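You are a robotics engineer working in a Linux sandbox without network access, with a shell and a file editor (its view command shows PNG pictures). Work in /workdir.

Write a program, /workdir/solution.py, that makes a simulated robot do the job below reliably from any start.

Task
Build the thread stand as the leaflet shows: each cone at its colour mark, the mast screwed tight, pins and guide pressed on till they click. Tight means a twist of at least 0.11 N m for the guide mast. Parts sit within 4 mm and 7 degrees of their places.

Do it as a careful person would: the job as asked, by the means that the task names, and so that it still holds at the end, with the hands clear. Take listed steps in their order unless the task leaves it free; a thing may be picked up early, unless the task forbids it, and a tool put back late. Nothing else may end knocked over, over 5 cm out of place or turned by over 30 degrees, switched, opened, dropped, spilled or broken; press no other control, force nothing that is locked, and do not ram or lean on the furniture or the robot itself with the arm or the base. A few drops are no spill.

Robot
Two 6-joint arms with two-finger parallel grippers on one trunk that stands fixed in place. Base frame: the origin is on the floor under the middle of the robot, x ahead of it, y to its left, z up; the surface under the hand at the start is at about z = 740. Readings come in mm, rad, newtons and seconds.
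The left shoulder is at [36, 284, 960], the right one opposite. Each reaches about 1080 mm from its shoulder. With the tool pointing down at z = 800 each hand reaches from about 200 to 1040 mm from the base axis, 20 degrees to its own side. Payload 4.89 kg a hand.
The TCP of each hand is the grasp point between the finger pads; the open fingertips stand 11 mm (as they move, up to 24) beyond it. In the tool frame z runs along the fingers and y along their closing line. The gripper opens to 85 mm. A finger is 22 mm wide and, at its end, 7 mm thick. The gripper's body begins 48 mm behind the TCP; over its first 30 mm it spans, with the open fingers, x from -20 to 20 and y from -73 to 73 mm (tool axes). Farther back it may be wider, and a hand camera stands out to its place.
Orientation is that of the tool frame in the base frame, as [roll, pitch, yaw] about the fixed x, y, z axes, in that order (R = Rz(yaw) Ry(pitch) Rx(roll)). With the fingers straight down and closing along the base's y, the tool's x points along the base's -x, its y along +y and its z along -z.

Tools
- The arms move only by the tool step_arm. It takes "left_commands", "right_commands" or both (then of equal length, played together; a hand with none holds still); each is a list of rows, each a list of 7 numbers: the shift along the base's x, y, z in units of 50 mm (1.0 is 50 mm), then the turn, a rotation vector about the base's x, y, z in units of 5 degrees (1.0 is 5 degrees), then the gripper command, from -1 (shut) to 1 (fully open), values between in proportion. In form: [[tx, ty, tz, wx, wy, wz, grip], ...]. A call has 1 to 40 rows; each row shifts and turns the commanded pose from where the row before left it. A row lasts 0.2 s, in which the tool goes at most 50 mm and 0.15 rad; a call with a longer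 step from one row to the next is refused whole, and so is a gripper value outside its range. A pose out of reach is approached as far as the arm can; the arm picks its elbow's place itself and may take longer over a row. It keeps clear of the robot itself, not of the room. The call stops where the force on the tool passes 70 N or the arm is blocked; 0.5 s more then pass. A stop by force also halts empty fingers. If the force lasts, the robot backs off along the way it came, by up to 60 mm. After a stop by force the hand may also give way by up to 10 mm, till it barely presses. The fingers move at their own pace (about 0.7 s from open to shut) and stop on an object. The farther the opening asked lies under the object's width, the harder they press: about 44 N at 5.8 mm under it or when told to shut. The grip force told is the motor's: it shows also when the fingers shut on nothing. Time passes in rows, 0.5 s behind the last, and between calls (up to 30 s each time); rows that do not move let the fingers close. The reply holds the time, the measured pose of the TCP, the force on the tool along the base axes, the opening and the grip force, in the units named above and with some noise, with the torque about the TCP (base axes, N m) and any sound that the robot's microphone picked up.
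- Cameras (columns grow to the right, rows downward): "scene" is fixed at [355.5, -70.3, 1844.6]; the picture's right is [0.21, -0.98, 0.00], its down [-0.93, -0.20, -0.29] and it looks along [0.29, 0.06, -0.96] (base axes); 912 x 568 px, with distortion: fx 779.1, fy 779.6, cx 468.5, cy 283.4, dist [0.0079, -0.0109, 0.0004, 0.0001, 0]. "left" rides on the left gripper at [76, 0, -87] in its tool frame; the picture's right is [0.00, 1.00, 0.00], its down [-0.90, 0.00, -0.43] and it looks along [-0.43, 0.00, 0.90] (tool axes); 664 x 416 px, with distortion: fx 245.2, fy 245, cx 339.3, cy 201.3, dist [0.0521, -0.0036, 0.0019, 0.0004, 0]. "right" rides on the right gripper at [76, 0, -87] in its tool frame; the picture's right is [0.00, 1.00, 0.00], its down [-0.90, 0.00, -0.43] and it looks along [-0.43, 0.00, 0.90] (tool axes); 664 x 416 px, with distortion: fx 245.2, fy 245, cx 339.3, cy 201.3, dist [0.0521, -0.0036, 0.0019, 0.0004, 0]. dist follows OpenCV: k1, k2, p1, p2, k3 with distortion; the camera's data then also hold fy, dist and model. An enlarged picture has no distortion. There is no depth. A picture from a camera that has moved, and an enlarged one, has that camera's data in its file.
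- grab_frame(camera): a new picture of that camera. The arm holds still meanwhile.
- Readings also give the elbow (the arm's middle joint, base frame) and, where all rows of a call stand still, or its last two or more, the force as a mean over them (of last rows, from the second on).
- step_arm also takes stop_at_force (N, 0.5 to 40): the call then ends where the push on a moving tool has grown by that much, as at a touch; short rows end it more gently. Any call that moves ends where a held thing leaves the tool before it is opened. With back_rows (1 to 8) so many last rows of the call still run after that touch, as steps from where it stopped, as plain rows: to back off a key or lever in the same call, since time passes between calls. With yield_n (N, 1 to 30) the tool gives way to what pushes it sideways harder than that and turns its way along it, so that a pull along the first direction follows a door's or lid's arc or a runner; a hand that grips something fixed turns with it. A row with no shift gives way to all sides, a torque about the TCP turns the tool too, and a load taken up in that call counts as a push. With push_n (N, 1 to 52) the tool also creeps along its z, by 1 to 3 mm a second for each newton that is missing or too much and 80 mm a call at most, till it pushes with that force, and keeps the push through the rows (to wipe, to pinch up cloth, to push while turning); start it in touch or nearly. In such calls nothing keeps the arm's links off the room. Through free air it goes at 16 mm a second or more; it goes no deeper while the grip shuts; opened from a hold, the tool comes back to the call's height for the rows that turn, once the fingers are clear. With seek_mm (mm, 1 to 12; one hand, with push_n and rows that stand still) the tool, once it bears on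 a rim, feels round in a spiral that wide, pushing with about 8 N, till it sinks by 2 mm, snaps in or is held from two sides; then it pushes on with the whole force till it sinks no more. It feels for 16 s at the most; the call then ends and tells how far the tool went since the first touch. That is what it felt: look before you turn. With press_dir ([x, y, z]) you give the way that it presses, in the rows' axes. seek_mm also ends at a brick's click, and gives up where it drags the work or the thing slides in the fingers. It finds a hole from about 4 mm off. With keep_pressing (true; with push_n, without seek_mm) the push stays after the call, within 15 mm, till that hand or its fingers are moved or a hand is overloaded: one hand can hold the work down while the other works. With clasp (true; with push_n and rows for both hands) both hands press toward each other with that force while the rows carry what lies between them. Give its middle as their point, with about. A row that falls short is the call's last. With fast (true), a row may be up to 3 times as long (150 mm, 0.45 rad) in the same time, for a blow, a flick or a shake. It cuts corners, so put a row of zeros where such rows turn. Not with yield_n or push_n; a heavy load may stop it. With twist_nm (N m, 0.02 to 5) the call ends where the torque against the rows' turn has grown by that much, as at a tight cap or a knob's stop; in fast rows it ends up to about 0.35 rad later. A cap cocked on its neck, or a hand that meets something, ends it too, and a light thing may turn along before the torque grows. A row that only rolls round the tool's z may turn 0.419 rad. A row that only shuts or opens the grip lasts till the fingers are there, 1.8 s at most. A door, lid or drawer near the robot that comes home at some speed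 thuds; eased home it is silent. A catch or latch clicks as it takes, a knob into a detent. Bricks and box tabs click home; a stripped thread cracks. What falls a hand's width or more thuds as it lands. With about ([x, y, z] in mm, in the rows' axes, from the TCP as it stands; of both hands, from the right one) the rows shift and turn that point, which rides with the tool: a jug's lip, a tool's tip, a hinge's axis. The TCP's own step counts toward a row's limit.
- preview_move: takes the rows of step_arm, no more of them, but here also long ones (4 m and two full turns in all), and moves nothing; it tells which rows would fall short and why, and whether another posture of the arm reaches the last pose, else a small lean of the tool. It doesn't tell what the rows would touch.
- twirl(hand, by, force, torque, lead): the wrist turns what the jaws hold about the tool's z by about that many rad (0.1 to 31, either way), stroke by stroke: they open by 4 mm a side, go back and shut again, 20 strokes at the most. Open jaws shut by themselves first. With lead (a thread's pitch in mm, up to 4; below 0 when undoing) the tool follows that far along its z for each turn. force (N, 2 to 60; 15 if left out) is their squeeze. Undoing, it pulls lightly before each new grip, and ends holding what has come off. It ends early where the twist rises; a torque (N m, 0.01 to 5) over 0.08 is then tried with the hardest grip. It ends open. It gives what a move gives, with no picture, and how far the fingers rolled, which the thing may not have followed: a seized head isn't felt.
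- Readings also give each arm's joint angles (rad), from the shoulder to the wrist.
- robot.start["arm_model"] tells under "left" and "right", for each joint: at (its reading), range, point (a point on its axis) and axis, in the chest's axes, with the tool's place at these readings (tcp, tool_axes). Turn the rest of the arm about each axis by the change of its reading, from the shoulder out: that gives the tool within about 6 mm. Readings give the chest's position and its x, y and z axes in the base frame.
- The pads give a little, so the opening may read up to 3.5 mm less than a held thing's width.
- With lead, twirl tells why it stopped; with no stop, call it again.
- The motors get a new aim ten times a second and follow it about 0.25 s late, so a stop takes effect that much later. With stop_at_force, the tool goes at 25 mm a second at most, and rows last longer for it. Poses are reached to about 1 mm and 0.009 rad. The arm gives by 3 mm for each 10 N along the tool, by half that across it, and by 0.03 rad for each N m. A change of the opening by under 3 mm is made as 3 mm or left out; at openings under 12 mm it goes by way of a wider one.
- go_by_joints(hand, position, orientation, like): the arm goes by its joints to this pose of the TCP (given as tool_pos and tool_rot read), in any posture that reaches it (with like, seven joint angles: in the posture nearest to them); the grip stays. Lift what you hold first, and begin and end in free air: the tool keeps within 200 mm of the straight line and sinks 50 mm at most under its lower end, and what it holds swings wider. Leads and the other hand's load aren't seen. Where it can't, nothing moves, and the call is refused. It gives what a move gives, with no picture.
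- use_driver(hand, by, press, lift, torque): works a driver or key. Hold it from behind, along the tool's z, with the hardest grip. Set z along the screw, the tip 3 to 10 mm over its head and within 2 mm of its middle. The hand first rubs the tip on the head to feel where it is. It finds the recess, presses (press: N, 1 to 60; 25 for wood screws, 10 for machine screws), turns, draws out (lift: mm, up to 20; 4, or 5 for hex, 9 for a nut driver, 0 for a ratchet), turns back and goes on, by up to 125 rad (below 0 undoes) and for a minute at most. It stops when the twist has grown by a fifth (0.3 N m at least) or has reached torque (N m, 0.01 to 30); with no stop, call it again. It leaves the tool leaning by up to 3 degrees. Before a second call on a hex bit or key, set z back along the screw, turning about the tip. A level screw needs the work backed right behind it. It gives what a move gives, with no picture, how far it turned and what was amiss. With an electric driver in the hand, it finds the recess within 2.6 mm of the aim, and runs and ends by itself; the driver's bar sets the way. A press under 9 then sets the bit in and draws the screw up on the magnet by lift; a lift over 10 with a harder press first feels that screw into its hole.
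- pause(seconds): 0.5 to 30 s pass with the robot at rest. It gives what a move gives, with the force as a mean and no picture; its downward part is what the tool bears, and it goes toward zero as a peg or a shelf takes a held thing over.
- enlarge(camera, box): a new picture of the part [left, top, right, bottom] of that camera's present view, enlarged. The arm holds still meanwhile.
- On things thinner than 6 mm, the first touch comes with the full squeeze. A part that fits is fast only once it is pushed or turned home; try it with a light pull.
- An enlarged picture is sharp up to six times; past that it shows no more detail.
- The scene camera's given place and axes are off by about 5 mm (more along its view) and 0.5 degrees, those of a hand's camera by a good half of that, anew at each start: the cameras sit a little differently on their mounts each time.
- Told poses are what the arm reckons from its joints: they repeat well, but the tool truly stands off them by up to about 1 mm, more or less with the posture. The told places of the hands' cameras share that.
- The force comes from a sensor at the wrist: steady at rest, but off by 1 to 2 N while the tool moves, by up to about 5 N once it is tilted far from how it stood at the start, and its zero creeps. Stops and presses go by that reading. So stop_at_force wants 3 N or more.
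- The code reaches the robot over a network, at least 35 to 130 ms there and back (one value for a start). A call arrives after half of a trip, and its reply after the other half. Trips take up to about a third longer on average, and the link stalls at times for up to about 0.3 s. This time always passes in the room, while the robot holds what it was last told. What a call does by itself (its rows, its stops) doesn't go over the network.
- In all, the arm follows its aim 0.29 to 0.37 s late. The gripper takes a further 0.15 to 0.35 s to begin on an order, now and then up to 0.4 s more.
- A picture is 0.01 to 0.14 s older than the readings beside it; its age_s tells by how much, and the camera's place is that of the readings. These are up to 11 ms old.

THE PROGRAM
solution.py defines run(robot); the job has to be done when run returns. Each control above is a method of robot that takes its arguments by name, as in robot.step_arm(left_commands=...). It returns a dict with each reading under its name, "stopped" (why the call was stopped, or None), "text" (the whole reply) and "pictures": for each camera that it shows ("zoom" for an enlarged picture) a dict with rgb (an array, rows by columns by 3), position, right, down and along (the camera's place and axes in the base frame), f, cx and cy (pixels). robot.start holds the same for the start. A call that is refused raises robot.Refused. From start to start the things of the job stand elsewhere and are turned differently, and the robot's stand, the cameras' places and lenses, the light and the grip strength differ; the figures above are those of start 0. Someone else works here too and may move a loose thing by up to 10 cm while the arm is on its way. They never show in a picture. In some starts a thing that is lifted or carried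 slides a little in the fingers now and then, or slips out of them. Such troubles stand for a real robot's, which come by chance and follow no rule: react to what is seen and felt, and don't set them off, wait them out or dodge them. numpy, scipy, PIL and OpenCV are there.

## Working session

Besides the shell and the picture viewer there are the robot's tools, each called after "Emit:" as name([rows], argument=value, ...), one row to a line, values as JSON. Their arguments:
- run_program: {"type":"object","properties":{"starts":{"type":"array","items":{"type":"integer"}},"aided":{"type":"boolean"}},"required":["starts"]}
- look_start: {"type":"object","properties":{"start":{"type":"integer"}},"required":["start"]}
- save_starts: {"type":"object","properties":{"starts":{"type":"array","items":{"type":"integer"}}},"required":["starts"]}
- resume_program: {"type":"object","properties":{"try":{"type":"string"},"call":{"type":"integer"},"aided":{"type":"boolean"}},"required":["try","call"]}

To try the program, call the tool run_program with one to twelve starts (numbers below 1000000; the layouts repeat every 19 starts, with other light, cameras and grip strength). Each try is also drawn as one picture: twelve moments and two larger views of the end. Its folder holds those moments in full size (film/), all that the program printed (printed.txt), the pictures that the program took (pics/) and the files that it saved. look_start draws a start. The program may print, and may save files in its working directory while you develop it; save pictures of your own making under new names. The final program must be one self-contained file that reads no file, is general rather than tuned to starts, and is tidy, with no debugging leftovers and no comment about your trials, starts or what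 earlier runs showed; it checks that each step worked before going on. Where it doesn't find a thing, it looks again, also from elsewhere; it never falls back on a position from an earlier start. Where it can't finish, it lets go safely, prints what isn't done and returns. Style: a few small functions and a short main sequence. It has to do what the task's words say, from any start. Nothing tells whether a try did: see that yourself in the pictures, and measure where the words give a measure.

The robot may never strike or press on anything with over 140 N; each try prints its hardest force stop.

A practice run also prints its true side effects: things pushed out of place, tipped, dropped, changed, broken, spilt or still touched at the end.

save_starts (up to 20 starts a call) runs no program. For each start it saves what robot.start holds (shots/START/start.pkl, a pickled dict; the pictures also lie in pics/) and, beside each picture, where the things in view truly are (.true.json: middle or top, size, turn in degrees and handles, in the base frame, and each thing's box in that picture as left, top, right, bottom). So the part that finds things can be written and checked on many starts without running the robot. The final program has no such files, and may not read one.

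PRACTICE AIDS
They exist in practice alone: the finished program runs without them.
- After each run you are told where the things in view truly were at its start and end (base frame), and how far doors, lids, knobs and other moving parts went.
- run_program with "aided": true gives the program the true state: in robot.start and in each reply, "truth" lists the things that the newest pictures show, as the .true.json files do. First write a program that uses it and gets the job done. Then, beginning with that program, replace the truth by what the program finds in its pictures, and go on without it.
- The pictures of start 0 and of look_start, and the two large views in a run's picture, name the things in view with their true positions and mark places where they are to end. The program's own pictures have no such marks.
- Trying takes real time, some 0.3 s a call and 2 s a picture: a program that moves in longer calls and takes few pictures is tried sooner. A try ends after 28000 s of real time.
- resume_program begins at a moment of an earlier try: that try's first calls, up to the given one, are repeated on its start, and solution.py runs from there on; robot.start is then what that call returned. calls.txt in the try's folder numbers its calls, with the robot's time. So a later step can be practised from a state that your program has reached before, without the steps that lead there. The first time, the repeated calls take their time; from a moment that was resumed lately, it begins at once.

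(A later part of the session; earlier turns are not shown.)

```bash
cd /workdir/dev && wc p3_job.py && sed -n 1,330p p3_job.py
```

```text
  801  4893 39804 p3_job.py


# ---------------------------------------------------------------- the bench

COUNTS = {"pin": 3, "mast": 1, "dish": 3, "pad": 3, "holder": 3, "cone": 3, "guide": 1, "rack": 1, "leaflet": 1}
SURVEY = [(-90, 350), (40, 350), (190, 350), (190, 0), (-50, 0), (-90, -350), (40, -350), (190, -350)]


def viewpoints(spot, distances, yaws, tilts):
    """Poses from which the hand's camera has the spot in the clear upper part of its picture."""
    poses = np.array([[0, 0, distance, yaw, tilt, 0] for distance in distances for yaw in yaws for tilt in tilts], float)
    poses[:, :3] = spot - rotation(poses).apply(HAND_CAMERA + poses[:, 2:3] * [-0.17, 0, 0.985])
    return poses


class Bench:
    """What is known to stand on the table, and the arms' ways among it."""

    def __init__(self, robot):
        self.arms = Arm(robot, "left"), Arm(robot, "right")
        self.plate, self.marks, self.things, self.fitted, self.mistaken = None, [], [], [], []
        self.racked = [Thing("pin", np.array(place, float)) for place in RACK_PINS] + [Thing("mast", np.array(RACK_MAST, float))]
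        self.mapped, self.last_seen, self.setbacks = False, np.array([700, 0]), 0

    def loose(self, kind=None, colour=""):
        racked = [Thing(part.kind, rack.at(part.place), rack.rot, shown=(30, 999))
                  for rack in self.things if rack.kind == "rack" for part in self.racked]
        return [thing for thing in self.things + racked if kind in (None, thing.kind) and colour in ("", thing.colour)]

    def correct(self, thing, seen):
        """Takes a closer sight of a thing over, for the rack too if it stands in that."""
        if thing in self.things:
            thing.place, thing.rot = seen.place, seen.rot
        else:
            self.loose("rack")[0].place += seen.place - thing.place

    def rule_out(self, thing):
        """Drops a thing that a closer look has not borne out, unless it is its rack that has been moved."""
        if thing.astray:
            self.mistaken.append(thing)
        elif thing not in self.things:
            self.survey()
        self.forget(thing)

    def forget(self, thing):
        racks = [rack for rack in self.things if rack.kind == "rack"]
        self.racked = [part for part in self.racked if all(apart(rack.at(part.place), thing.place) > 20 or thing.lying for rack in racks)]
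        self.things = [other for other in self.things if other.kind != thing.kind or apart(other.place, thing.place) > 25]

    def rest(self, arm):
        return np.array([400, arm.sign * max(350, 420 + arm.sign * self.plate.place[1] if self.plate else 0), 1100, 0, 0, 0])

    def blocks(self, arm, but=None):
        """All that this arm has to keep off while the other one rests, but for that thing or the parts on it."""
        loose = [thing for thing in self.loose() if not but or thing.kind != but.kind or apart(thing.middle, but.middle) > 20]
        fitted = [thing for thing in self.fitted if not but or but.lying or apart(thing.place, but.place) > 9]
        boxes = [box for thing in loose + fitted for box in thing.boxes]
        if self.plate:
            boxes += self.plate.boxes[bool(but and but.floor == PLATE_Z):]
        if not self.mapped:
            boxes.append([0, 0, 0, 2000, 2000, 0, 950])
        return boxes + [[*self.rest(self.arms[arm.side == "left"])[:2], 0, 0, 0, 110, 2000]]

    def gaps(self, thing, shifts, height):
        """How far the thing's axis, moved by each of the shifts, stays from all else that is over this height."""
        others = [self.plate, *self.fitted, *(other for other in self.things if other is not thing)]
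        boxes = [box for other in others for box in other.boxes if box[6] > thing.floor + height]
        axis = thing.at(np.outer(np.linspace(thing.radius, thing.length - thing.radius, 9), UP)) * [1, 1, 0]
        return clearance(axis + np.array(shifts)[:, None] + UP * thing.floor, 0, boxes)

    def resting(self, arm):
        return abs(arm.pose - self.rest(arm)).max() < 10

    def park(self, arm):
        if not self.resting(arm):
            self.travel(arm, self.rest(arm), alone=True)

    def travel(self, arm, goal, alone=False):
        """Takes the hand and its load to the goal by the best of some ways over and round what stands there."""
        if not alone:
            self.park(self.arms[arm.side == "left"])
        blocks = self.blocks(arm)
        for _ in range(6):
            start, ways = arm.pose, []
            for height, back in [(0, 0), *product(range(880, 1121, 40), (0, 70, 140))]:
                ends = np.array([start, goal], float)
                inward = arm.base[:2] - ends[:, :2]
                ends[:, :2] += back * inward / np.linalg.norm(inward, axis=1, keepdims=True)
                ends[:, 2] = np.maximum(ends[:, 2], height)
                if height and height < min(start[2], goal[2]):
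                    continue
                poses = waypoints(start, [*ends, goal], 25, 12)
                gaps = arm.room(poses, blocks, loaded=True)
                brink = np.maximum(self.plate.place[0] - 120 - poses[:, 0], 0) if arm.held else 0
                risk = (np.maximum(30 - gaps, 0) ** 2 / 2 + brink ** 2 / 15).sum()
                ways.append((risk + np.linalg.norm(np.diff(poses[:, :3], axis=0), axis=1).sum(), gaps[1:].min(initial=30), ends))
                if risk < 50:
                    break
            _, gap, ends = min(ways, key=lambda way: way[0])
            log("way", ends[0] - start, goal, round(gap)) if gap < 12 else None  #DBG
            if gap < min(0, arm.room(start, blocks, loaded=True)[0] - 1):
                raise Trouble("no clear way")
            stopped = arm.follow([*ends, goal], step=30 if arm.held else 45)
            if not stopped:
                return
            if "left the tool" not in stopped:
                raise Trouble(stopped)
            self.last_seen = arm.place
            check_hold(arm)
        raise Trouble("the arm keeps stopping")

    def look_at(self, arm, spot, distances, yaws, tilts):
        """A view of the spot from the first of the viewpoints that is clear and within reach, if there is one."""
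        poses = viewpoints(spot, distances, yaws, tilts)
        poses = poses[arm.room(poses, self.blocks(arm)) > 25]
        if len(poses):
            self.travel(arm, poses[0])
            return arm.look()

    def notice(self, view):
        """Brings the list of the things that stand on the table up to date with a view."""
        x, y = self.plate.place[:2]
        view.hide([thing for thing in self.things if thing.astray])
        for thing in [thing for thing in self.things if thing.kind not in ("leaflet", "pin", "mast")]:
            _, _, _, width, radius, height = max(BULK[thing.kind], key=lambda box: box[5])
            if np.mean(view.paint_at(thing.at(ring([0.6 * (width + radius)], height))) == MAT) > 0.75:
                log("gone", thing.kind, thing.place)  #DBG
                self.things.remove(thing)
        for kind, count in COUNTS.items():
            done = [thing.colour for thing in self.fitted if thing.kind == kind]
            if kind not in PATTERNS or len(done) == count or kind == "leaflet" and self.loose(kind):
                continue
            found = find(view, kind, (x + (150 if kind == "leaflet" else -230), x + 360, y - 610, y + 610))
            found = [thing for thing in found if not on_plate(self.plate, thing.place, 8)]
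            for thing in found[:1 if count == 1 else None]:
                thing.colour = colour_of(view, thing)
                if thing.score > (0.75 if count == 1 else 0.62) and not (thing.colour and thing.colour in done):
                    self.enlist(thing)

    def enlist(self, thing):
        """Lists a thing in place of what it has to be the same as, unless that has been seen there more clearly."""
        reach = 130 if COUNTS[thing.kind] == 1 or thing.colour else 30
        same = [other for other in self.things
                if (other.kind, other.colour) == (thing.kind, thing.colour) and apart(other.place, thing.place) < reach]
        log("new", thing.kind, thing.colour, thing.place, round(thing.score, 2)) if self.mapped and not any(apart(o.place, thing.place) < 20 for o in same) else None  #DBG
        if not any(apart(other.place, thing.place) < 30 and other.score > thing.score + 0.1 for other in same):
            self.things = [other for other in self.things if other not in same] + [thing]

    def missing(self):
        kinds = [thing.kind for thing in self.loose() + self.fitted]
        return [kind for kind, count in COUNTS.items() if kinds.count(kind) < count]

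    def overviews(self, spots, yaw):
        """Yields the arm and its view from high over each of the spots."""
        for dx, dy in spots:
            arm = self.arms[dy < 0]
            arm.jaws = 85
            view = self.look_at(arm, self.plate.at([dx, dy, 0]), (365, 400), [yaw], (0, 8, 16, 24))
            if view:
                yield arm, view

    def survey(self, yaw=0):
        for _, view in self.overviews(SURVEY, yaw):
            self.notice(view)
        log("survey", self.missing(), [(t.kind[0] + t.colour[:1], *np.int32(t.place[:2]).tolist()) for t in self.things])  #DBG

    def search(self, kind, yaw):
        """Looks over the table for a part that has been dropped or moved, beginning where it was last seen."""
        spots, found = sorted(SURVEY, key=lambda spot: apart(self.plate.at([*spot, 0]), self.last_seen)), []
        for arm, view in self.overviews(spots, yaw):
            view.mark_strays(self.plate, self.loose() + self.fitted + self.mistaken, kind)
            for match in strays(view, kind, self.plate):
                thing = fit_posture([arm.zoom(match, 25)], match)
                thing.colour = colour_of(view, thing)
                log("stray", kind, match.middle, round(match.score, 2), "->", thing.lying, thing.middle, round(thing.yaw), round(thing.score, 2), thing.colour, self.gaps(thing, [0 * UP], 30))  #DBG
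                if thing.score > 0.35 and rests_right(self.plate, thing) and self.gaps(thing, [0 * UP], 30)[0] > 0.3 * thing.radius:
                    found.append(thing)
            if any(thing.score > 0.55 for thing in found):
                break
        if found:
            self.enlist(max(found, key=lambda thing: thing.score))
        else:
            self.mistaken = []

    def find_plate(self):
        for arm, spot in product(self.arms, ((700, 0), (580, 0), (820, 0), (700, 200), (700, -200))):
            view = self.look_at(arm, np.r_[spot, TABLE_Z], (400, 440), [0], (0, 10, 20))
            plates = find(view, "plate", (300, 1100, -500, 500)) if view else []
            if plates and plates[0].score > 0.7:
                self.plate = plates[0]
                return
        raise Trouble("the base plate is not to be seen")

    def follow_plate(self, things):
        """Looks whether the plate has been shifted, and if so shifts these things on it along."""
        arm = min(self.arms, key=self.resting)
        view = self.look_at(arm, self.plate.at(MARKS[1]), (300, 340, 380), (0, -30, 30), (8, 0, 16))
        found = find(view, "marks", np.repeat(self.plate.place[:2], 2) + [-120, 120, -120, 120]) if view else []
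        marks = [Thing("mark", plate.at(mark)) for plate in found[:1] for mark in MARKS]
        marks = [fit([arm.zoom(mark, 10)], mark, [2.5, 2.5, 0, 0, 0, 0]) for mark in marks]
        log("plate", [(mark.place - self.plate.at(was), round(mark.score, 2)) for mark, was in zip(marks, MARKS)])  #DBG
        if not marks or min(mark.score for mark in marks) < 0.5:
            return
        rot = turn(np.degrees(np.angle((marks[0].place - marks[2].place)[:2] @ [1, 1j])) - 90)
        change, middle = rot * self.plate.rot.inv(), np.mean([mark.place for mark in marks], 0)
        if max(apart(mark.place, was) for mark, was in zip(marks, self.plate.at(MARKS))) > 3:
            was = self.plate.at(MARKS[1])
            for thing in {self.plate, *self.fitted, *things}:
                thing.place, thing.rot = middle + change.apply(thing.place - was), change * thing.rot

    def calibrate(self, arm):
        """Finds from views of the plate how the hand's camera sits, and reads the colour marks."""
        views = [self.look_at(arm, self.plate.at([-20, 0, 21]), (235, 275, 315), [yaw], range(tilt, 33, 8))
                 for yaw, tilt in ((70, 0), (0, 24), (0, -16), (-70, 0))]
        views = [view for view in views if view]
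        arm.mount, yaw = calibrate(views, self.plate)
        self.plate.rot = turn(yaw)
        self.marks = [colour_at(views, self.plate.at(mark + ring([2, 4], 0))) for mark in MARKS]
        for view in views:
            self.notice(view)


# ---------------------------------------------------------------- taking and fitting a part

@dataclass
class Part:
    heights: tuple  # where above its underside the jaws may take it, the best first
    depth: float  # how far beyond the TCP that point lies
    wide: float  # the opening that goes round it
    shut: float  # the opening asked for to hold it
    width: float  # the opening read while it is held
    socket: str  # what it goes into or onto
    seat: float  # how high above the plate its underside ends


PARTS = {
    "pin": Part((76, 90), 5, 36, 0, 12, "hole", -14.5),
    "dish": Part((5,), 17, 78, 0, 58, "pin", 0),
    "pad": Part((4.5,), 19, 72, 41, 42, "pin", 3.5),
    "holder": Part((25,), 15, 66, 0, 39, "pin", 11.5),
    "mast": Part((150, 165), 5, 40, 0, 14, "stud", 0.8),
    "cone": Part((86,), 12, 72, 0, 45, "pin", 12),
    "guide": Part((16,), 12, 50, 0, 26, "mast", 172.8),
}
SOCKET_TOPS = {"hole": 0, "stud": 8, "pin": 105, "mast": 190}
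YAWS = np.arange(-195, 196, 15.0)
TILTS = (0, 8, 16, 24, 32)
TAPS = [(0, 0), (1, 0), (-1, 0), (0, 1), (0, -1), (1, 1), (-1, -1), (1, -1), (-1, 1), (2, 0), (-2, 0)]


@dataclass
class Site:
    """Where a part goes: the socket as last seen, and the part as it is to end."""
    socket: Thing
    home: Thing
    fast: bool = False  # clicked home or screwed tight

    @property
    def entry(self):
        return self.socket.at(UP * SOCKET_TOPS[self.socket.kind])

    @property
    def top(self):
        return max(self.entry[2], self.home.top)

    @property
    def release(self):
        """How low the part's underside is taken; flat rings slide the rest, as the palm would meet the pin."""
        return max(self.home.place[2], self.entry[2] - (58 if self.home.kind in ("dish", "pad") else 99))


def site_of(bench, kind, station):
    part = PARTS[kind]
    foot = bench.plate.at(STUD if kind in ("mast", "guide") else HOLES[station])
    sockets = [thing for thing in bench.fitted if thing.kind == part.socket and apart(thing.place, foot) < 20]
    return Site((sockets + [Thing(part.socket, foot)])[0],
                Thing(kind, foot + UP * part.seat, bench.plate.rot, colour=bench.marks[station] if kind == "cone" else ""))


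def grasps(thing, point, tilt, yaws):
    """The poses that have this point of the thing between the jaws, with the fingertips clear of what it rests on."""
    part = PARTS[thing.kind]
    poses = np.array([[0, 0, 0, yaw, tilt, 0] for yaw in yaws], float)
    poses[:, :3] = thing.at(point) - rotation(poses).apply(UP * part.depth)
    corner = fingertip(part.width) * np.cos(np.radians(tilt)) + 11 * np.sin(np.radians(abs(tilt)))
    poses[:, 2] = np.maximum(poses[:, 2], thing.floor + (1 if thing.lying else 2) + corner)
    return poses


def hovering(thing, poses):
    """The poses over these grasps at which the fingers are clear of the thing."""
    return raised(poses, max(90 if thing.lying else 60, thing.top + 38 - poses[..., 2].min()))


def carrying(held, place, yaws):
    """The poses with these yaws that stand the held thing upright at the place."""
    upright = held.rot.inv()
    yaw, pitch, roll = (upright * DOWN).as_euler("ZYX", degrees=True)
    offsets = spun([-upright.apply(held.place)], np.subtract(yaws, yaw))[:, 0]
    return np.c_[place + offsets, yaws, np.tile([-pitch, roll], (len(yaws), 1))]


def peeking(held, site, yaws):
    """Poses just over the site from which the camera sees the socket past the held thing."""
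    poses = carrying(held, site.entry + UP * 22, yaws)
    poses[:, :3] += spun([[BULK[held.kind][0][4] + 4, 24 * (held.kind == "guide"), 0]], yaws)[:, 0]
    return poses


def best_approach(bench, arm, held, site):
    """The merit of the best yaw for taking the held thing to the site, and that yaw."""
    yaws = YAWS
    if held.kind == "guide":
        yaws = np.array([site.home.yaw + (held.rot.inv() * DOWN).as_euler("ZYX", degrees=True)[0]])
    room = arm.room(carrying(held, np.r_[site.entry[:2], site.release], yaws), bench.blocks(arm, site.socket), PARTS[held.kind].wide)
    merits = np.where(arm.links(raised(peeking(held, site, yaws), 8))[1] & (room > 2), np.minimum(room, 20), -100) - 0.03 * abs(yaws)
    return merits.max(), yaws[merits.argmax()]


def holds(thing):
    """Yields the ways to take a thing: the point of it, the hand's tilt and yaws, and a cost."""
    if thing.lying:
        lean, _, height = LYING[thing.kind]
        leans = (45, 35) if thing.kind == "holder" else (45, 35, 55)  # the hand's, once the thing is stood up
        for then, aside in product(leans if thing.floor == TABLE_Z else (), (0, -8, 8)):
            yield [0, aside, height], then - lean, thing.yaw + np.array([-360, 0, 360]), 0.3 * abs(then - 45) + abs(aside)
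        for aside, off, tilt in product((0, -10, 10), (0, -0.2, 0.2), (0, 16)):
            yield ([0, aside, height + off * thing.length], tilt, thing.yaw + np.arange(-360, 361, 180),
                   25 + 30 * abs(off) + 0.08 * aside ** 2)
        return
```

```bash
cd /workdir/dev && sed -n 331,800p p3_job.py
```

```text
    heights, swings = PARTS[thing.kind].heights, np.add.outer([-360, 0, 360], [-20, -10, 0, 10, 20]).ravel()
    yaws = thing.yaw + swings if thing.kind == "guide" else YAWS
    for height, tilt in product(heights, TILTS):
        yield UP * height, tilt, yaws, 0.25 * tilt + 0.3 * (height - heights[0])


def best_grasp(bench, thing, site):
    """The arm, pose and point of the thing that take it with the most room, both here and at its site, if any do."""
    options, part, blocks = [], PARTS[thing.kind], {arm: bench.blocks(arm, thing) for arm in bench.arms}
    for arm, (point, tilt, yaws, cost) in product(bench.arms, holds(thing)):
        cost += 3 * bench.resting(arm) + RANDOM.uniform(0, 3 * bench.setbacks)
        if options and 40 - cost < max(option[0] for option in options):
            continue
        poses = grasps(thing, point, tilt, yaws)
        room = np.min([arm.room(poses, blocks[arm], opening) for opening in (part.wide, part.width)], 0)
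        merits = np.where(arm.links(raised(hovering(thing, poses), 4))[1] & (room > 2), np.minimum(room, 20), -200)
        merits -= 0.015 * abs(yaws) + 0.015 * abs(yaws - arm.pose[3])
        merits -= 0.2 * abs(wrapped(yaws - thing.yaw)) * (thing.kind == "guide")
        for best in np.argsort(-merits)[:5 if thing.kind == "guide" else 1]:
            to_tool = rotation(poses[best]).inv()
            held = Thing(thing.kind, to_tool.apply(thing.place - poses[best, :3]), to_tool * thing.rot)
            onward = 20 if thing.lying else best_approach(bench, arm, held, site)[0]
            options.append((merits[best] + onward - cost, arm, poses[best], point))
    merit, *choice = max(options, key=lambda option: option[0])
    log("grasp", thing.kind, choice[0].side, choice[1], round(merit))  #DBG
    return choice if merit > -150 else None


def check_hold(arm):
    if abs(arm.reading("opening") - PARTS[arm.held.kind].width) > 5 or arm.reading("grip_force") < 1:
        kind, arm.held = arm.held.kind, None
        raise Trouble(f"the {kind} is not in the jaws")


def inspect(arm, thing):
    """The thing as a close look shows it; one that lies is also looked at at both ends, to tell them apart."""
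    views = [arm.zoom(thing, 18)]
    if not thing.lying:
        return fit(views, thing, [5, 5, 0, 0, 0, 2.5 * (thing.kind == "guide")])
    seen = fit_posture(views, thing)
    return fit_posture(views + [arm.zoom(end, 10) for end in (seen.lower(12), seen.upper(12))], seen)


def drag_clear(bench, thing):
    """Draws a low part that the jaws cannot get round toward the open, with the shut fingertips on top of it."""
    ways = spun(grid(range(15, 121, 15), [0], [0]), YAWS)
    gaps = bench.gaps(thing, ways.reshape(-1, 3), 12).reshape(len(YAWS), -1) - 0.8 * thing.radius
    best = np.minimum(gaps, 30).clip(max=5 * gaps).sum(1).argmax()
    way, poses = ways[best, 1], np.array([[0, 0, 0, yaw, tilt, 0] for yaw in YAWS for tilt in TILTS])
    poses[:, :3] = [*thing.middle[:2], thing.top] + way * (-0.2 if thing.lying else 0.4) - rotation(poses).apply(UP * fingertip(0))
    merits = [np.min([arm.room(poses + np.r_[shift, 0, 0, 0], bench.blocks(arm, thing), 0) for shift in (0 * UP, way, 90 * UP)], 0)
              for arm in bench.arms]
    if np.max(merits) < 1 or thing.top > thing.floor + 60:
        raise Trouble(f"no arm can get at the {thing.kind}")
    costs = 0.25 * poses[:, 4] + 0.015 * abs(poses[:, 3]) + 5 * abs(np.sin(np.radians(poses[:, 3] - YAWS[best])))
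    side, index = divmod(np.argmax(np.where(np.less(merits, 1), -100, np.minimum(merits, 10)) - costs), len(poses))
    arm, pose = bench.arms[side], poses[index]
    bench.travel(arm, raised(pose, 90))
    seen = inspect(arm, thing)
    log("drag", arm.side, pose, way, seen.middle - thing.middle, round(seen.score, 2))  #DBG
    if seen.score < 0.3:
        return bench.rule_out(thing)
    arm.grip(0)
    arm.follow([raised(pose + np.r_[seen.middle - thing.middle, 0, 0, 0], 20)], step=10, stop_at_force=8)
    arm.shift(UP * -30, step=2, stop_at_force=5)
    arm.shift(UP * -2)
    log("   touch", arm.place - pose[:3], arm.reading("ft_force"))  #DBG
    arm.shift(way, step=3, stop_at_force=20)
    log("   dragged", arm.place - pose[:3], arm.reading("ft_force"))  #DBG
    arm.shift(UP * 60, step=15)
    bench.correct(thing, replace(seen, place=seen.place + way * (0.5 if seen.lying else 1)))


def choose(bench, site, near):
    """The loose part to take next: one that has gone astray, else the next in the rack, else a plain one near by."""
    things = bench.loose(site.home.kind, site.home.colour)
    return min(things, default=None, key=lambda thing: (
        not thing.astray, thing not in bench.things, thing in bench.things and apart(thing.place, near) - 300 * thing.score))


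def come_over(bench, site):
    """Brings a hand over a part for the site, going after it if it has been moved; returns arm, grasp and part."""
    kind, near = site.home.kind, bench.plate.place
    for yaw in (0, 35, -35, 0, 35, -35):
        if "rack" in bench.missing():
            bench.survey(yaw)
            continue
        if kind in bench.missing() or not choose(bench, site, near):
            bench.search(kind, yaw)
        thing = choose(bench, site, near)
        if not thing:
            continue
        grasp = best_grasp(bench, thing, site)
        if not grasp:
            drag_clear(bench, thing)
            continue
        arm, pose, point = grasp
        arm.jaws = PARTS[kind].wide
        bench.travel(arm, hovering(thing, pose))
        bench.notice(arm.look())
        bench.last_seen, near, heading = thing.middle, thing.place, thing.yaw
        for thing in [other for other in bench.loose(kind, site.home.colour) if apart(other.place, near) < 15][:1]:
            seen = inspect(arm, thing)
            swing = wrapped(seen.yaw - heading) * (kind == "guide" or seen.lying)
            log("seen", seen.place, seen.place - near, round(swing, 1), round(seen.score, 2))  #DBG
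            if seen.score < 0.3:
                bench.rule_out(thing)
                continue
            same = seen.lying == thing.lying and apart(seen.place, near) < 7 and abs(swing) < 15
            bench.correct(thing, seen)
            pose = grasps(seen, point, pose[4], [pose[3] + swing])[0]
            if same and arm.room(pose, bench.blocks(arm, seen))[0] > 1:
                return arm, pose, seen
    raise Trouble(f"the {site.home.colour or 'next'} {kind} is not to be found")


def pick(bench, site):
    """Takes a part for the site and lifts it; returns the arm that holds it."""
    arm, pose, thing = come_over(bench, site)
    if thing.astray:
        bench.rule_out(thing)  # should it not come up, the search goes on elsewhere first
    above = raised(pose, arm.place[2] - pose[2])
    arm.follow([above, pose], step=8, stop_at_force=8)
    seen = fit([arm.zoom(thing)], thing, [1.2, 1.2, 0, 0, 0, 0])
    log("low", arm.pose - pose, seen.place - thing.place, round(seen.score, 2))  #DBG
    if abs(arm.place - pose[:3]).max() > 3 or seen.score < 0.25 and not thing.astray:
        raise Trouble(f"the {thing.kind} is not between the jaws")
    arm.grip(PARTS[thing.kind].shut)
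    arm.load = seen
    arm.held.place[1] = 0
    arm.shift(UP * 30, step=10)
    arm.shift(UP * 25)
    check_hold(arm)
    bench.forget(seen)
    bench.mistaken = []
    return arm


def measure_load(arm, height_known=False):
    """Measures where the held thing sits in the jaws, allowing for its having slid."""
    check_hold(arm)
    part, load, scale, axes = PARTS[arm.held.kind], arm.load, np.ones(3), turn(arm.pose[3])
    if load.kind == "pad":
        load.rot = load.rot * turn((load.rot.inv() * arm.rot * DOWN).as_euler("ZYX", degrees=True)[0])
        scale[1] = (part.shut + 2) / 51
    views, spread = [arm.zoom(load, 16)], np.array([1.5, 0.8, 4, 0.4, 2, 2 * (load.kind == "guide")])
    seen = fit(views, load, spread, axes, part.heights[0], scale)
    slid = abs(seen.place[2] - load.place[2]) > 2 and not height_known
    first = seen  #DBG
    if load.kind in ("pin", "mast"):
        views.append(arm.zoom(seen.lower(40), 6))
    seen = fit(views, load, spread * [1, 1, 1 if slid else 0.03, 1, 1, 1], axes, part.heights[0], scale)
    log("held", *[f"{axes.inv().apply(f.place - load.place)}{axes.inv().apply((f.rot * load.rot.inv()).as_rotvec(degrees=True))} {f.score:.2f} |" for f in (first, seen)], "FAR" * bool(slid))  #DBG
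    if seen.score > 0.25:
        arm.load = seen


def aim(arm, place):
    """Brings the held thing's underside to the place, as closely as the arm can be set."""
    for _ in range(3):
        miss = place - arm.load.place
        if np.hypot(*miss[:2]) < 0.6 and abs(miss[2]) < 1.5:
            return
        arm.shift(miss)


def tap(arm, site, offset):
    """Lowers the held part gently at this offset from the socket, as long as it sinks; returns whether it went in."""
    aim(arm, site.entry + turn(arm.pose[3]).apply([*offset, 3]))
    log("   aimed", turn(arm.pose[3]).inv().apply(arm.load.place - site.entry))  #DBG
    for least in (0.8, 1.8, 2.8):
        arm.shift(UP * (site.entry[2] - 5 - arm.load.place[2]), step=1, stop_at_force=3 if arm.held.kind == "pad" else 6)
        log("tap", offset, turn(arm.pose[3]).inv().apply(arm.load.place - site.entry), arm.reading("ft_force"))  #DBG
        check_hold(arm)
        load = arm.load
        depth = site.entry[2] - load.place[2]
        if depth > (1.4 if load.kind == "mast" else 2.8):
            return True
        if depth < least:
            break
    load.place[2] = np.clip(load.place[2], site.entry[2] - 2, site.entry[2])
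    arm.load = load
    arm.shift(UP * 4)
    return False


def enter(bench, arm, site):
    """Starts the held part into or onto its socket: it aims by eye, and taps round that aim if the part is stopped."""
    for count in (1, 5, len(TAPS)):
        merit, *yaws = best_approach(bench, arm, arm.held, site)
        if merit < -50:
            raise Trouble(f"the {arm.held.kind} has to be taken another way")
        bench.travel(arm, peeking(arm.held, site, yaws)[0])
        bench.last_seen = arm.place
        arm.idle_force = arm.reading("ft_force")[2]
        socket = site.socket.upper(25) if site.socket.kind in BULK else site.socket
        socket = fit([arm.zoom(socket, 10)], socket, [2.5 if socket.kind == "pin" else 0.8] * 2 + [0] * 4)
        log("socket", socket.place - site.socket.place, round(socket.score, 2))  #DBG
        if socket.score > 0.4:
            site.socket = replace(site.socket, place=socket.place)
        measure_load(arm, height_known=count == 5)
        if arm.held.kind == "guide":
            yaws = [best_approach(bench, arm, arm.held, site)[1]]
        arm.follow([carrying(arm.held, site.entry + UP * height, yaws)[0] for height in (18, 3)])
        if any(tap(arm, site, offset) for offset in TAPS[:count]):
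            return
        arm.shift(UP * 15)
    raise Trouble(f"the {arm.held.kind} does not go on")


def ease(arm):
    """Takes the push off the held thing."""
    for _ in range(5):
        if abs(arm.push) > 2.5:
            arm.shift(UP * 0.35 * arm.push, step=5)
            log("   ease", arm.push, arm.place[2])  #DBG


def is_fast(arm):
    """Whether the held thing stays where it is under a light pull."""
    height = arm.place[2]
    fast = bool(arm.shift(UP * 4, step=0.5, stop_at_force=3.5))
    log("pull", fast, arm.place[2] - height, arm.push)  #DBG
    arm.shift(UP * (height - arm.place[2]))
    return fast


def press(arm, force):
    """Presses straight down and eases off again; returns whether something clicked."""
    arm.play(np.zeros((8, 6)), push_n=force, press_dir=[0, 0, -1])
    log("press", arm.place, arm.reply.get("heard"), arm.reading("ft_force"))  #DBG
    clicked = "snap" in str(arm.reply.get("heard"))
    ease(arm)
    return clicked


def press_top(arm, site, seen):
    """Presses a pin or the guide home with the shut fingertips."""
    start, opening = arm.pose, arm.jaws
    arm.grip(0)
    arm.idle_force = arm.reading("ft_force")[2]
    tip = arm.rot.apply([min(start[4], 9) / 2, 0, fingertip(0)])
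    arm.shift(seen.at(UP * (seen.length + 10)) - tip - arm.place, step=10, stop_at_force=6)
    touched = arm.shift(UP * -16, step=2, stop_at_force=6)
    log("top", arm.place + tip - site.home.at(UP * seen.length), arm.push)  #DBG
    home = touched and (press(arm, 48) or abs(arm.place[2] + tip[2] - site.top) < 2.5)
    log("top", arm.place + tip - site.home.at(UP * seen.length), home)  #DBG
    arm.follow([raised(arm.pose, 15), start])
    arm.grip(opening)
    if not home:
        raise Trouble(f"the {site.home.kind} does not click home")
    return arm


def slide_down(arm, site):
    """Takes a ring down its pin, ending on the hole's axis even if the pin leans."""
    if arm.held.kind == "pad":
        arm.grip(44.2)
    goal = np.r_[site.home.place[:2], site.release]
    for _ in range(3):
        if arm.load.place[2] > goal[2] + 1.5:
            stopped = arm.shift(goal - arm.load.place, step=5, stop_at_force=7)
            log("slid", arm.load.place - goal, arm.reading("ft_force"), arm.reading("opening"), (stopped or "")[:20])  #DBG


def catch_thread(arm):
    for _ in range(4):
        about = (arm.load.place - arm.place).tolist()
        arm.play([[0, 0, 0, 0, 0, -7.5]] * 8, push_n=6, press_dir=[0, 0, -1], about=about)
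        log("catch", arm.load.place, arm.push)  #DBG
        ease(arm)
        if is_fast(arm):
            return
    raise Trouble("the mast does not catch its thread")


def let_go(arm, top):
    """Opens the jaws and raises the fingers over the height top."""
    arm.grip(PARTS[arm.held.kind].wide)
    arm.held = None
    arm.shift(UP * max(10, top + 42 - arm.place[2]), step=25)


def tighten(bench, site):
    """Takes the mast from straight above and turns it till it resists with well over the twist asked for."""
    mast = replace(site.home, place=site.home.place + UP * 4)
    poses = {arm: grasps(mast, UP * 154, 0, [0])[0] for arm in bench.arms}
    arm = min(bench.arms, key=lambda arm: apart(arm.base, mast.place) + 500 * (not arm.links(poses[arm][None])[1][0]) + 100 * (arm.place[0] < 450))
    arm.jaws = 40
    bench.travel(arm, grasps(mast, UP * 154, 16, [0])[0] + [0, 0, 70, 0, 0, 0])
    seen = fit([arm.zoom(mast)], mast, [0.3, 0.3, 1.5, 0.5, 0.5, 0])
    log("mast", arm.side, seen.place - mast.place, seen.rot.as_rotvec(degrees=True), round(seen.score, 2))  #DBG
    arm.follow([grasps(seen, UP * 154, 16, [0])[0], grasps(seen, UP * 154, 0, [0])[0]], step=10)
    tight = 0
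    for _ in range(8):
        arm.reply = arm.robot.twirl(hand=arm.side, by=10, force=30, torque=0.16, lead=1.25)
        log("twirl", arm.pose, arm.reply["stopped"], arm.reply.get("fingers rolled"), arm.reading("wrist_torque"))  #DBG
        tight = tight + 1 if "twist" in (arm.reply["stopped"] or "") else 0
        if tight == 2:
            break
    arm.grip(40)
    arm.follow([grasps(seen, UP * 154, 0, [0])[0], raised(grasps(seen, UP * 154, 16, [0])[0], 70)], step=25)
    if tight < 2:
        raise Trouble("the mast does not come tight")
    return arm


def visit(bench, site, yaw):
    """Brings an empty hand over the site, with about this yaw, and returns its arm."""
    poses = np.array([[*site.home.place[:2], site.top + 45, yaw + off, tilt, 0]
                      for off in (0, -30, 30, -60, 60) for tilt in TILTS[1:]])
    for arm in sorted(bench.arms, key=bench.resting):
        clear = poses[arm.room(poses, bench.blocks(arm), 70) > 10]
        if len(clear):
            arm.jaws = 70
            bench.travel(arm, clear[0])
            return arm
    raise Trouble(f"no arm gets over the {site.home.kind}")


def sight(arm, site):
    """The part as the hand's camera sees it at or near its home, or None if it does not show there."""
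    home, kind = site.home, site.home.kind
    home, lean = (home.upper(80), 1.2) if kind == "pin" else (home, 0)
    rise = 5 if kind in ("pin", "mast", "guide") and not site.fast else 1.5
    seen = fit([arm.zoom(home, 14)], home, [1.5, 1.5, rise, lean, lean, 2 * (kind == "guide")])
    points, colours = {"pad": (ring([12, 20], 8), FELT), "holder": (ring([14, 17], 2), GREY),
                       "cone": (ring([17], 99), COLOURS.get(home.colour))}.get(kind, (None, None))
    share = np.mean(arm.look().paint_at(seen.at(points)) & colours > 0) if colours else 1
    log("CONFIRM", kind, seen.place - site.home.place, (seen.rot * site.home.rot.inv()).as_rotvec(degrees=True), round(seen.score, 2), round(share, 2))  #DBG
    return seen if seen.score > (0.27 if colours else 0.37) and share > 0.45 else None


def put_on(bench, arm, site):
    """Takes the held part to its site and leaves it there. If it leaves the jaws sooner, it may be there too."""
    try:
        enter(bench, arm, site)
        if site.home.kind in ("pin", "guide"):
            site.fast = press(arm, 32)
        elif site.home.kind == "mast":
            catch_thread(arm)
        else:
            slide_down(arm, site)
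        let_go(arm, site.top)
    finally:
        if not arm.held:
            bench.fitted.append(site.home)


def secure(bench, arm, site):
    """Makes the part fast if it is on its socket, and checks how it sits."""
    kind, seen = site.home.kind, sight(arm, site)
    if not seen:
        arm = visit(bench, site, -40 if arm.pose[3] > 0 else 40)
        seen = sight(arm, site)
    if not seen:
        bench.fitted.remove(site.home)
        site.fast = False
        raise Trouble(f"the {kind} is not at its place")
    if kind in ("pin", "mast", "guide") and not site.fast:
        arm = tighten(bench, site) if kind == "mast" else press_top(arm, site, seen)
        site.fast = True
        seen = sight(arm, site)
    if not seen or abs(seen.middle - site.home.middle).max() > 3.8 or (seen.rot * site.home.rot.inv()).magnitude() > 0.12:
        raise Trouble(f"the {kind} does not sit right")


def set_down(bench, arm):
    """Stands the held thing on a free spot of the table or, if it is not held for that, lays it handily there."""
    arm.shift(UP * np.clip(900 - arm.load.place[2], 0, 120), step=10, stop_at_force=15)
    load, middle = arm.load, bench.plate.place
    poses = [carrying(arm.held, middle, [0])] if arm.held.rot.apply(UP)[2] < -0.5 else []
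    if not poses:
        rest = laid(load, middle, 110 * arm.sign)
        held, yaw = replace(arm.held, rot=arm.held.rot * rest.rot.inv()), wrapped(arm.pose[3] + rest.yaw - load.yaw)
        poses = [carrying(held, rest.place, [yaw]), grasps(rest, *next(holds(rest))[:2], [rest.yaw])]
    shifts = np.pad(grid(range(-170, 151, 32), range(-512, 513, 32), [0]), ((0, 0), (0, 3)))
    room = [arm.room(raised(pose + shifts, height), bench.blocks(arm), PARTS[load.kind].wide, pose is poses[0])
            for pose in poses for height in (0, 50, 110)]
    merits = 10 * np.minimum(np.min(room, 0), 35) - np.linalg.norm(middle + shifts[:, :3] - load.middle, axis=1)
    bench.travel(arm, raised(poses[0][0] + shifts[merits.argmax()], 25))
    put_down(bench, arm, 35)


def put_down(bench, arm, depth):
    """Lowers the held thing till it touches, and leaves it there."""
    arm.idle_force = arm.reading("ft_force")[2]
    arm.shift(UP * -depth, step=2, stop_at_force=4)
    ease(arm)
    load = arm.load
    log("set", load.kind, load.place, load.rot.apply(UP), arm.pose)  #DBG
    let_go(arm, load.top)
    spot = np.r_[load.middle[:2], TABLE_Z]
    bench.things.append(laid(load, spot, load.yaw) if load.lying else replace(load, place=spot, rot=turn(load.yaw)))
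    bench.last_seen = spot


def clear_hands(bench, opening):
    """Empties the hands and raises them."""
    for arm in bench.arms:
        if arm.held:
            set_down(bench, arm)
        elif arm.place[2] < 940:
            arm.grip(max(arm.jaws, opening))
            arm.shift(UP * (950 - arm.place[2]), step=25)


def install(bench, site):
    """Fits one part. After a mishap it goes on from what it then finds, unless the same one keeps coming."""
    troubles = []
    for attempt in range(14):
        bench.setbacks = len(troubles)
        try:
            if attempt:
                clear_hands(bench, PARTS[site.home.kind].wide)
                bench.follow_plate([site.socket, site.home])
            if site.home in bench.fitted:
                arm = visit(bench, site, 30 * (attempt % 3 - 1))
            else:
                arm = pick(bench, site)
                if arm.load.lying:
                    continue
                put_on(bench, arm, site)
            return secure(bench, arm, site)
        except Trouble as trouble:
            log("TROUBLE", trouble)  #DBG
            troubles.append(str(trouble))
            if troubles[-4:] == troubles[-1:] * 4:
                raise
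    raise Trouble(f"the {site.home.kind} cannot be fitted")


def retire(bench):
    """Lets go of what a hand still holds, and takes the arms back."""
    for arm in bench.arms:
        with suppress(Trouble):
            if arm.held:
                set_down(bench, arm)
        if arm.held:
            put_down(bench, arm, min(arm.load.place[2] - TABLE_Z + 5, 78))
        with suppress(Trouble):
            bench.park(arm)


STEPS = [*product(["pin", "dish", "pad", "holder"], range(3)), ("mast", 1), *product(["cone"], range(3)), ("guide", 1)]


def prepare(bench):
    bench.find_plate()
    for yaw in (0, 35, -35):
        if bench.missing():
            bench.survey(yaw)
    bench.mapped = True
    for arm in bench.arms[::-1]:
        bench.calibrate(arm)
    log("marks", bench.marks, bench.plate.place)  #DBG


def run(robot):
    bench, steps = Bench(robot), list(STEPS)
    log_start(bench)  #DBG
    try:
        prepare(bench)
        while steps:
            log("==", steps[0])  #DBG
            install(bench, site_of(bench, *steps[0]))
            steps.pop(0)
    except (Trouble, robot.Refused) as trouble:
        print(f"Stopped: {trouble}. Not done: " + ", ".join(kind for kind, _ in steps))
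    retire(bench)
```

```bash
cd /workdir/dev && cat t36.py; echo ------; cat t37.py; echo -----; cat fits.py; echo ------; cat off.py; echo -----; cat x5.py; echo ----; cat x3.py x4.py; cat ed.py
```

```text
from fits import *
import re,json
def shots(kind):
    out=[]
    for d in sorted(glob.glob('/workdir/runs/021_*')):
        zs=[f for f in files(d.split('/')[-1],'*zoom')]
        for l in open(d+'/log.txt'):
            m=re.search(r'SHOT (\w+) (\w+) \[(.*?)\] \[(.*?)\] (\S+) (\S+)',l)
            if m and m.group(1)==kind: out.append((d,float(l[:6]),np.array(m.group(3).split(),float),np.array(m.group(4).split(','),float),float(m.group(5)),float(m.group(6))))
    return out
if __name__=='__main__':
    ims=[]
    for run,t in (('021_start303',398),('021_start305',198),('021_start307',231),('020_start299',185),('020_start301',192),('020_start302',192)):
        F=[r for r in load(run) if r['T'][1].kind=='dish' and t-25<r['t']<t+1.5 and r['T'][1].score>.45]
        r=F[-1]; v=views(r); th=r['T'][1]
        inv=fit(v,laid(th,th.place,0),[7,7,0,0,0,0]); print(run,round(th.score,2),round(inv.score,2),inv.middle)
        ims.append(draw(v[0],inv))
    F=[r for r in load('018_start114') if r['T'][1].kind=='guide']; F.sort(key=lambda r:-r['T'][1].score*(r['t']>520))
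    F2=[r for r in load('017_start107') if r['T'][1].kind=='guide']; print([(round(r['t']),round(r['T'][1].score,2)) for r in F[:6]],[(round(r['t']),round(r['T'][1].score,2)) for r in F2][:30])
    ims+=[views(r)[0].picture['rgb'] for r in F[:3]]
    sheet(ims,3,f=.7)
------
from fits import *
F=[r for r in load('018_start114') if r['T'][1].kind=='guide' and r['t']>545 and apart(r['T'][1].place,[553,-152])<12 and abs(r['T'][1].yaw)<8]; F.sort(key=lambda r:-r['T'][1].score)
pick={}
for r in F: pick.setdefault(tuple(np.round(r['views'][0][0]/25)),r)
rs=list(pick.values())[:6]; V=[views(r)[0] for r in rs]; th=rs[0]['T'][1]
print([(round(r['t']),round(r['T'][1].score,2)) for r in rs])
LYING['guide']=(165.5,17,13)
for z,rr in ((2,3.2),(4,3.2),(4,2.6),(5,3)):
    OUTLINES['lying guide']=([(0, 0, 0, 12.9, 0), (0, 0, 0, 7.1, 0), (0, 0, 26, 12.9, 1),*((-71.2, y, z, rr, 0) for y in (-94.8, 0, 94.8))], [])
    g=fit(V,laid(th,th.place,th.yaw),[2,2,2,0,2,1],turn(th.yaw),13)
    print(z,rr,round(g.score,2),g.middle,np.degrees(np.arccos(g.rot.apply(UP)[2])))
ims=[]
for v in V[:2]:
    im=draw(v,g); im0=v.picture['rgb']
    for P in (g.at([0,0,5]),g.at([-71,0,4])):
        c=v.pixels(P).astype(int); x0=np.clip(c[0]-64,0,536); y0=np.clip(c[1]-40,0,336); ims+=[im0[y0:y0+80,x0:x0+128],im[y0:y0+80,x0:x0+128]]
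sheet(ims,4,f=.55)
-----
"""python3 fits.py RUN [t0 t1 | kind] : list fits / draw them (prior yellow, fitted magenta)"""
from off import *
import json
def load(run):
    F=pickle.load(open(f'/workdir/runs/{run}/fits.pkl','rb')); idx=[]
    for f in files(run,'*zoom'):
        j=json.load(open(f[:-3]+'json')); idx.append((f,np.r_[j['position'],j['f'],j['cx'],j['cy']]))
    for r in F:
        r['files']=[min(idx,key=lambda i:abs(i[1]-np.r_[v[0],v[1],v[2],v[3]]).sum())[0] for v in r['views']]
        r['T']=[Thing(k,p,Rotation.from_quat(q),s,'',*w) for k,p,q,s,*w in r['things']]
    return F
def views(r):
    out=[]
    for f,v in zip(r['files'],r['views']):
        w=View(data.load(f[:-4]),v[6],Rotation.from_quat(v[7]),v[8],np.zeros(9)); w.place,w.axes=v[4],v[5]; out.append(w)
    return out
def show(rs,cols=3,f=.75):
    ims=[]
    for r in rs:
        v=views(r)[-1]; im=draw(v,r['T'][1],draw(v,r['T'][0],scale=r['scale'],col=(255,255,0)),scale=r['scale'])
        cv2.putText(im,f"{r['t']:.0f} {r['T'][1].kind} {r['T'][1].score:.2f}",(5,25),0,.8,(255,0,0),2); ims.append(im)
    sheet(ims,cols,f=f)
if __name__=='__main__':
    rs=[]
    for spec in sys.argv[1:]:
        run,*ts=spec.split(':'); F=load(run)
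        for t in ts:
            t,*i=t.split('.'); c=[r for r in F if abs(r['t']-float(t))<1.01]
            rs+= [c[int(i[0])]] if i else c
    show(rs)
------
import sys; sys.path.insert(0,'/workdir/dev')
from p1_see import *
import p1_see; p1_see.log_fit=p1_see.log=lambda *a:None
import data, glob, pickle
from PIL import Image
np.set_printoptions(suppress=True,precision=2,linewidth=170)
NOM=np.array([[0,1,0],[-.9026,0,-.4306],[-.4306,0,.9026]])
def mk(path,opening=85,mount=np.zeros(9),side='left'):
    c=data.load(path.replace('.png',''))
    told=np.array([c['right'],c['down'],c['along']]); R=Rotation.from_matrix(told.T@NOM)
    return View(c,c['position']-R.apply([76.2,0,-86.2])+mount[6:9],R,opening,mount)
PAL={0:(0,0,0),MAT:(120,200,140),GLARE:(200,255,220),FELT:(0,100,0),WOOD:(190,120,40),YELLOW:(255,255,0),RED:(255,0,0),BLUE:(0,0,255),DARK:(60,60,60),LIGHT:(255,255,255),METAL:(160,160,160),OTHER:(255,0,255)}
def painted(v):
    o=np.zeros(v.paint.shape+(3,),np.uint8)
    for k,c in PAL.items(): o[v.paint==k]=c
    o[(v.paint&WOOD>0)&(v.paint!=WOOD)]=(220,160,90)
    return o[1:-1,1:-1]
def draw(v,th,img=None,scale=1,col=(255,0,255)):
    img=v.picture['rgb'].copy() if img is None else img
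    p,_=outline(th,v.place); P=th.at(p*scale); P=P[v.shows(P)]
    for u in v.pixels(P): cv2.circle(img,(int(u[0]*16),int(u[1]*16)),20,col,-1,cv2.LINE_AA,4)
    return img
def sheet(imgs,cols,out='/workdir/view/m.png',f=1):
    imgs=[cv2.resize(i,(int(664*f),int(416*f)),interpolation=cv2.INTER_AREA) for i in imgs]
    while len(imgs)%cols: imgs.append(imgs[0]*0)
    Image.fromarray(np.vstack([np.hstack(imgs[i:i+cols]) for i in range(0,len(imgs),cols)])).save(out)
def files(run,pat='*'): return sorted(glob.glob(f'/workdir/runs/{run}/pics/{pat}.png'))
-----
def run(robot):
    bench = Bench(robot); log_start(bench)
    rg = np.random.default_rng(int(abs(robot.start["left_tool_pos"][0]) * 10))
    prepare(bench)
    known = []
    def truths(kind):
        return [t for arm in bench.arms for t in (_L.get("truth") or {}).values() if _NAMES[kind] in t["name"]]
    grab = robot.grab_frame
    class R:
        def __getattr__(s, n): return getattr(robot, n)
        def grab_frame(s, **k):
            r = grab(**k); _L.setdefault("shots", []).append(r.get("truth")); return r
    for arm in bench.arms: arm.robot = R()
    for kind, station in STEPS:
        site = site_of(bench, kind, station); log("==", (kind, station))
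        try:
            if kind in ("pin", "mast"):
                install(bench, site); continue
            arm = pick(bench, site)
            _L["drop"] = [(kind, rg.uniform(0.1, 0.98), 0)]
            try:
                merit, *yaws = best_approach(bench, arm, arm.held, site)
                bench.travel(arm, peeking(arm.held, site, yaws)[0])
                arm.grip(PARTS[kind].width + 14); arm.held = None; bench.last_seen = arm.place
            except Trouble as t: pass
            _L["drop"] = []
            clear_hands(bench, PARTS[kind].wide)
            if station == 0: bench.follow_plate([])
            before = list(bench.things); _L["shots"] = []
            spots = SURVEY[:]; SURVEY[:] = sorted(SURVEY, key=lambda spot: apart(bench.plate.at([*spot, 0]), bench.last_seen))[:3]
            bench.search(kind, 0); SURVEY[:] = spots
            new = [t for t in bench.things if t not in before]
            T = {tuple(t["centre"]): t for s in _L["shots"] for t in s or [] if _NAMES[kind] in t["name"]}
            T = [t for t in T.values() if all(apart(t["centre"], o.middle) > 15 for o in before + bench.fitted if o.kind == kind)]
            for t in T: log("LANDED", kind, np.array(t["centre"]) - bench.plate.place, "tilt", t["tilt"], "yaw", t["yaw"], "abs", t["centre"], "found", [(n.middle - t["centre"], n.lying, round(n.score, 2)) for n in new])
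            if not T: log("LANDED", kind, "unseen", [(n.middle, n.lying, round(n.score, 2)) for n in new])
            bench.things = before
            for t in T:
                near = [n for n in new if apart(n.middle, t["centre"]) < 15]
                thing = near[0] if near else Thing(kind, np.array(t["centre"], float) - UP * Thing(kind, UP).length / 2)
                thing.colour = site.home.colour
                bench.fitted.append(thing)
                for tilt in (0, 24):
                    arm = bench.arms[int(thing.place[1] < bench.plate.place[1])]; arm.jaws = 70
                    if bench.look_at(arm, thing.middle, (190, 230, 270), rg.permutation([0, 45, -45, 90, -90]), [tilt]):
                        arm.zoom(thing, 25); log("SHOT", kind, arm.side, arm.mount, t["centre"], t["tilt"], t["yaw"])
            if not T: bench.fitted.append(Thing(kind, np.array([0., 0, 0]), colour=site.home.colour))
        except Trouble as t:
            log("TROUBLE", t)
            try: clear_hands(bench, 70)
            except Trouble: break
    retire(bench); log_end()
----
_run = run
def run(robot):
    rg = np.random.default_rng(int(abs(robot.start["left_tool_pos"][0]) * 10))
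    odds = dict(pin=.6, dish=.35, pad=.3, holder=.6, mast=.6, cone=.7, guide=.5)
    _L["drop"] = [(k, rg.uniform(0.2, 0.95), int(rg.integers(COUNTS[k]))) for k, p in odds.items() if rg.random() < p]
    if rg.random() < .35: _L["press"] = 10
    print([d[0] for d in _L["drop"]], _L.get("press"))
    _run(robot)
_run = run
def run(robot):
    seed = int(abs(robot.start["left_tool_pos"][0]) * 10)
    rg = np.random.default_rng(seed)
    kinds, drops = [(["pin", "mast"], ["pin", "mast"]), (["pin", "dish", "pad"], ["dish", "pad"]), (["pin", "holder", "cone"], ["holder", "cone"]),
                    (["pin", "mast", "guide"], ["pin", "mast", "guide"]), (["pin", "holder", "cone"], ["cone"])][seed % 5]
    STEPS[:] = [s for s in STEPS if s[0] in kinds]
    if "holder" in kinds: PARTS["holder"].seat = 0; PARTS["cone"].seat = 0.5
    _L["drop"] = [(k, rg.uniform(0.1, 0.98), i) for k in drops for i in range(COUNTS[k]) if rg.random() < .8]
    print([d[0] for d in _L["drop"]])
    _run(robot)
class Ed:
    def __init__(s,f): s.f=f; s.s=open(f).read()
    def rep(s,a,b):
        assert s.s.count(a)==1,(s.s.count(a),a); s.s=s.s.replace(a,b)
    def fn(s,name,new):
        a=s.s.index(f'\ndef {name}(')+1; b=s.s.find('\n\n\n',a)
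        s.s=s.s[:a]+new.strip('\n')+(s.s[b:] if b>0 else '\n') if new else s.s[:a]+s.s[b+3:]
    def meth(s,name,new):
        a=s.s.index(f'\n    def {name}(')+1; b=min(x for x in (s.s.find('\n\n    def ',a),s.s.find('\n\n    @',a),s.s.find('\n\n\n',a),len(s.s)) if x>0)
        s.s=s.s[:a]+new.strip('\n')+s.s[b:]
    def save(s): open(s.f,'w').write(s.s)
```

```bash
cd /workdir/dev; cat mock.py | head -80
```

```text
import sys,pickle,numpy as np,copy,time; sys.path.insert(0,'/workdir'); sys.path.insert(0,'/workdir/dev')
import solution as S, data
from scipy.spatial.transform import Rotation as Rot
LAY=pickle.load(open('/workdir/dev/lay.pkl','rb'))
class Robot:
    class Refused(Exception): pass
    def __init__(s,n):
        s.start=pickle.load(open(f'/workdir/shots/{n}/start.pkl','rb')); s.r={k:v for k,v in s.start.items() if k!='pictures'}; s.r['stopped']=None; s.yaw={'left':0,'right':0}; s.calls=0
    def step_arm(s,**k):
        s.calls+=1
        for h,sg in (('left',1),('right',-1)):
            rows=k.get(h+'_commands')
            if not rows: continue
            assert len(rows)<=40
            p=np.array(s.r[h+'_tool_pos']); R=Rot.from_euler('xyz',s.r[h+'_tool_rot'])
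            for r in rows:
                r=np.array(r); assert np.linalg.norm(r[:3])<=1 and np.linalg.norm(r[3:6])*5<=8.59 and abs(r[6])<=1,r
                p=p+r[:3]*50; R=Rot.from_rotvec(r[3:6]*5,degrees=True)*R; s.yaw[h]+=r[5]*5
                s.r['time_s']+=max(.2,np.linalg.norm(r[:3])*2*('stop_at_force' in k))
            s.r['time_s']+=.6
            s.r={**s.r,h+'_tool_pos':p,h+'_tool_rot':R.as_euler('xyz'),h+'_joint angles':[0]*6+[np.radians(s.yaw[h])*sg],'stopped':None}
        return s.r
    def twirl(s,**k): return {**s.r,'stopped':'twist'}
def go(n):
    def notice(b,v):
        if not getattr(b,'once',0): b.once=1; b.things=[S.Thing(k,p,S.turn(y),1,c) for k,p,y,c in LAY[n]]
    S.Bench.notice=notice; S.Arm.look=lambda s:1; S.sight=lambda a,s:s.home; S.Arm.zoom=lambda s,*a,**k:1
    S.find=lambda *a:[S.Thing('plate',np.array([*data.MID[n],740.]))]
    S.fit=lambda v,t,*a:S.Thing(t.kind,t.place.copy(),t.rot,1.,t.colour); S.check_hold=lambda a:None; S.is_fast=lambda a:True; S.press=lambda a,f:True
    def cal(v,p): S.log('calibviews',len(v)); return np.zeros(9),0
    S.calibrate=cal; S.colour_at=lambda v,P:['yellow','red','blue'][int(round(1-(P[0][1]-data.MID[n][1])/95))]
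    r=Robot(n); t=time.process_time(); S.run(r); L=open('log.txt').read().split('\n')
    print(n,'sim',round(r.r['time_s']),'calls',r.calls,'cpu',round(time.process_time()-t),[l.split()[-1] for l in L if 'calibv' in l],' '.join(f"{l.split()[2][:3]}{l.split()[3][0].upper()}{l.split('[')[1].split()[4].split('.')[0]}:{l.split()[-1]}" for l in L if ' grasp' in l))
    print('   ',[l[7:] for l in L if ' way [' in l and int(l.split()[-1])<6 or ' mast ' in l and 'grasp' not in l and 'CONF' not in l])
for n in map(int,sys.argv[1:]): go(n)
```

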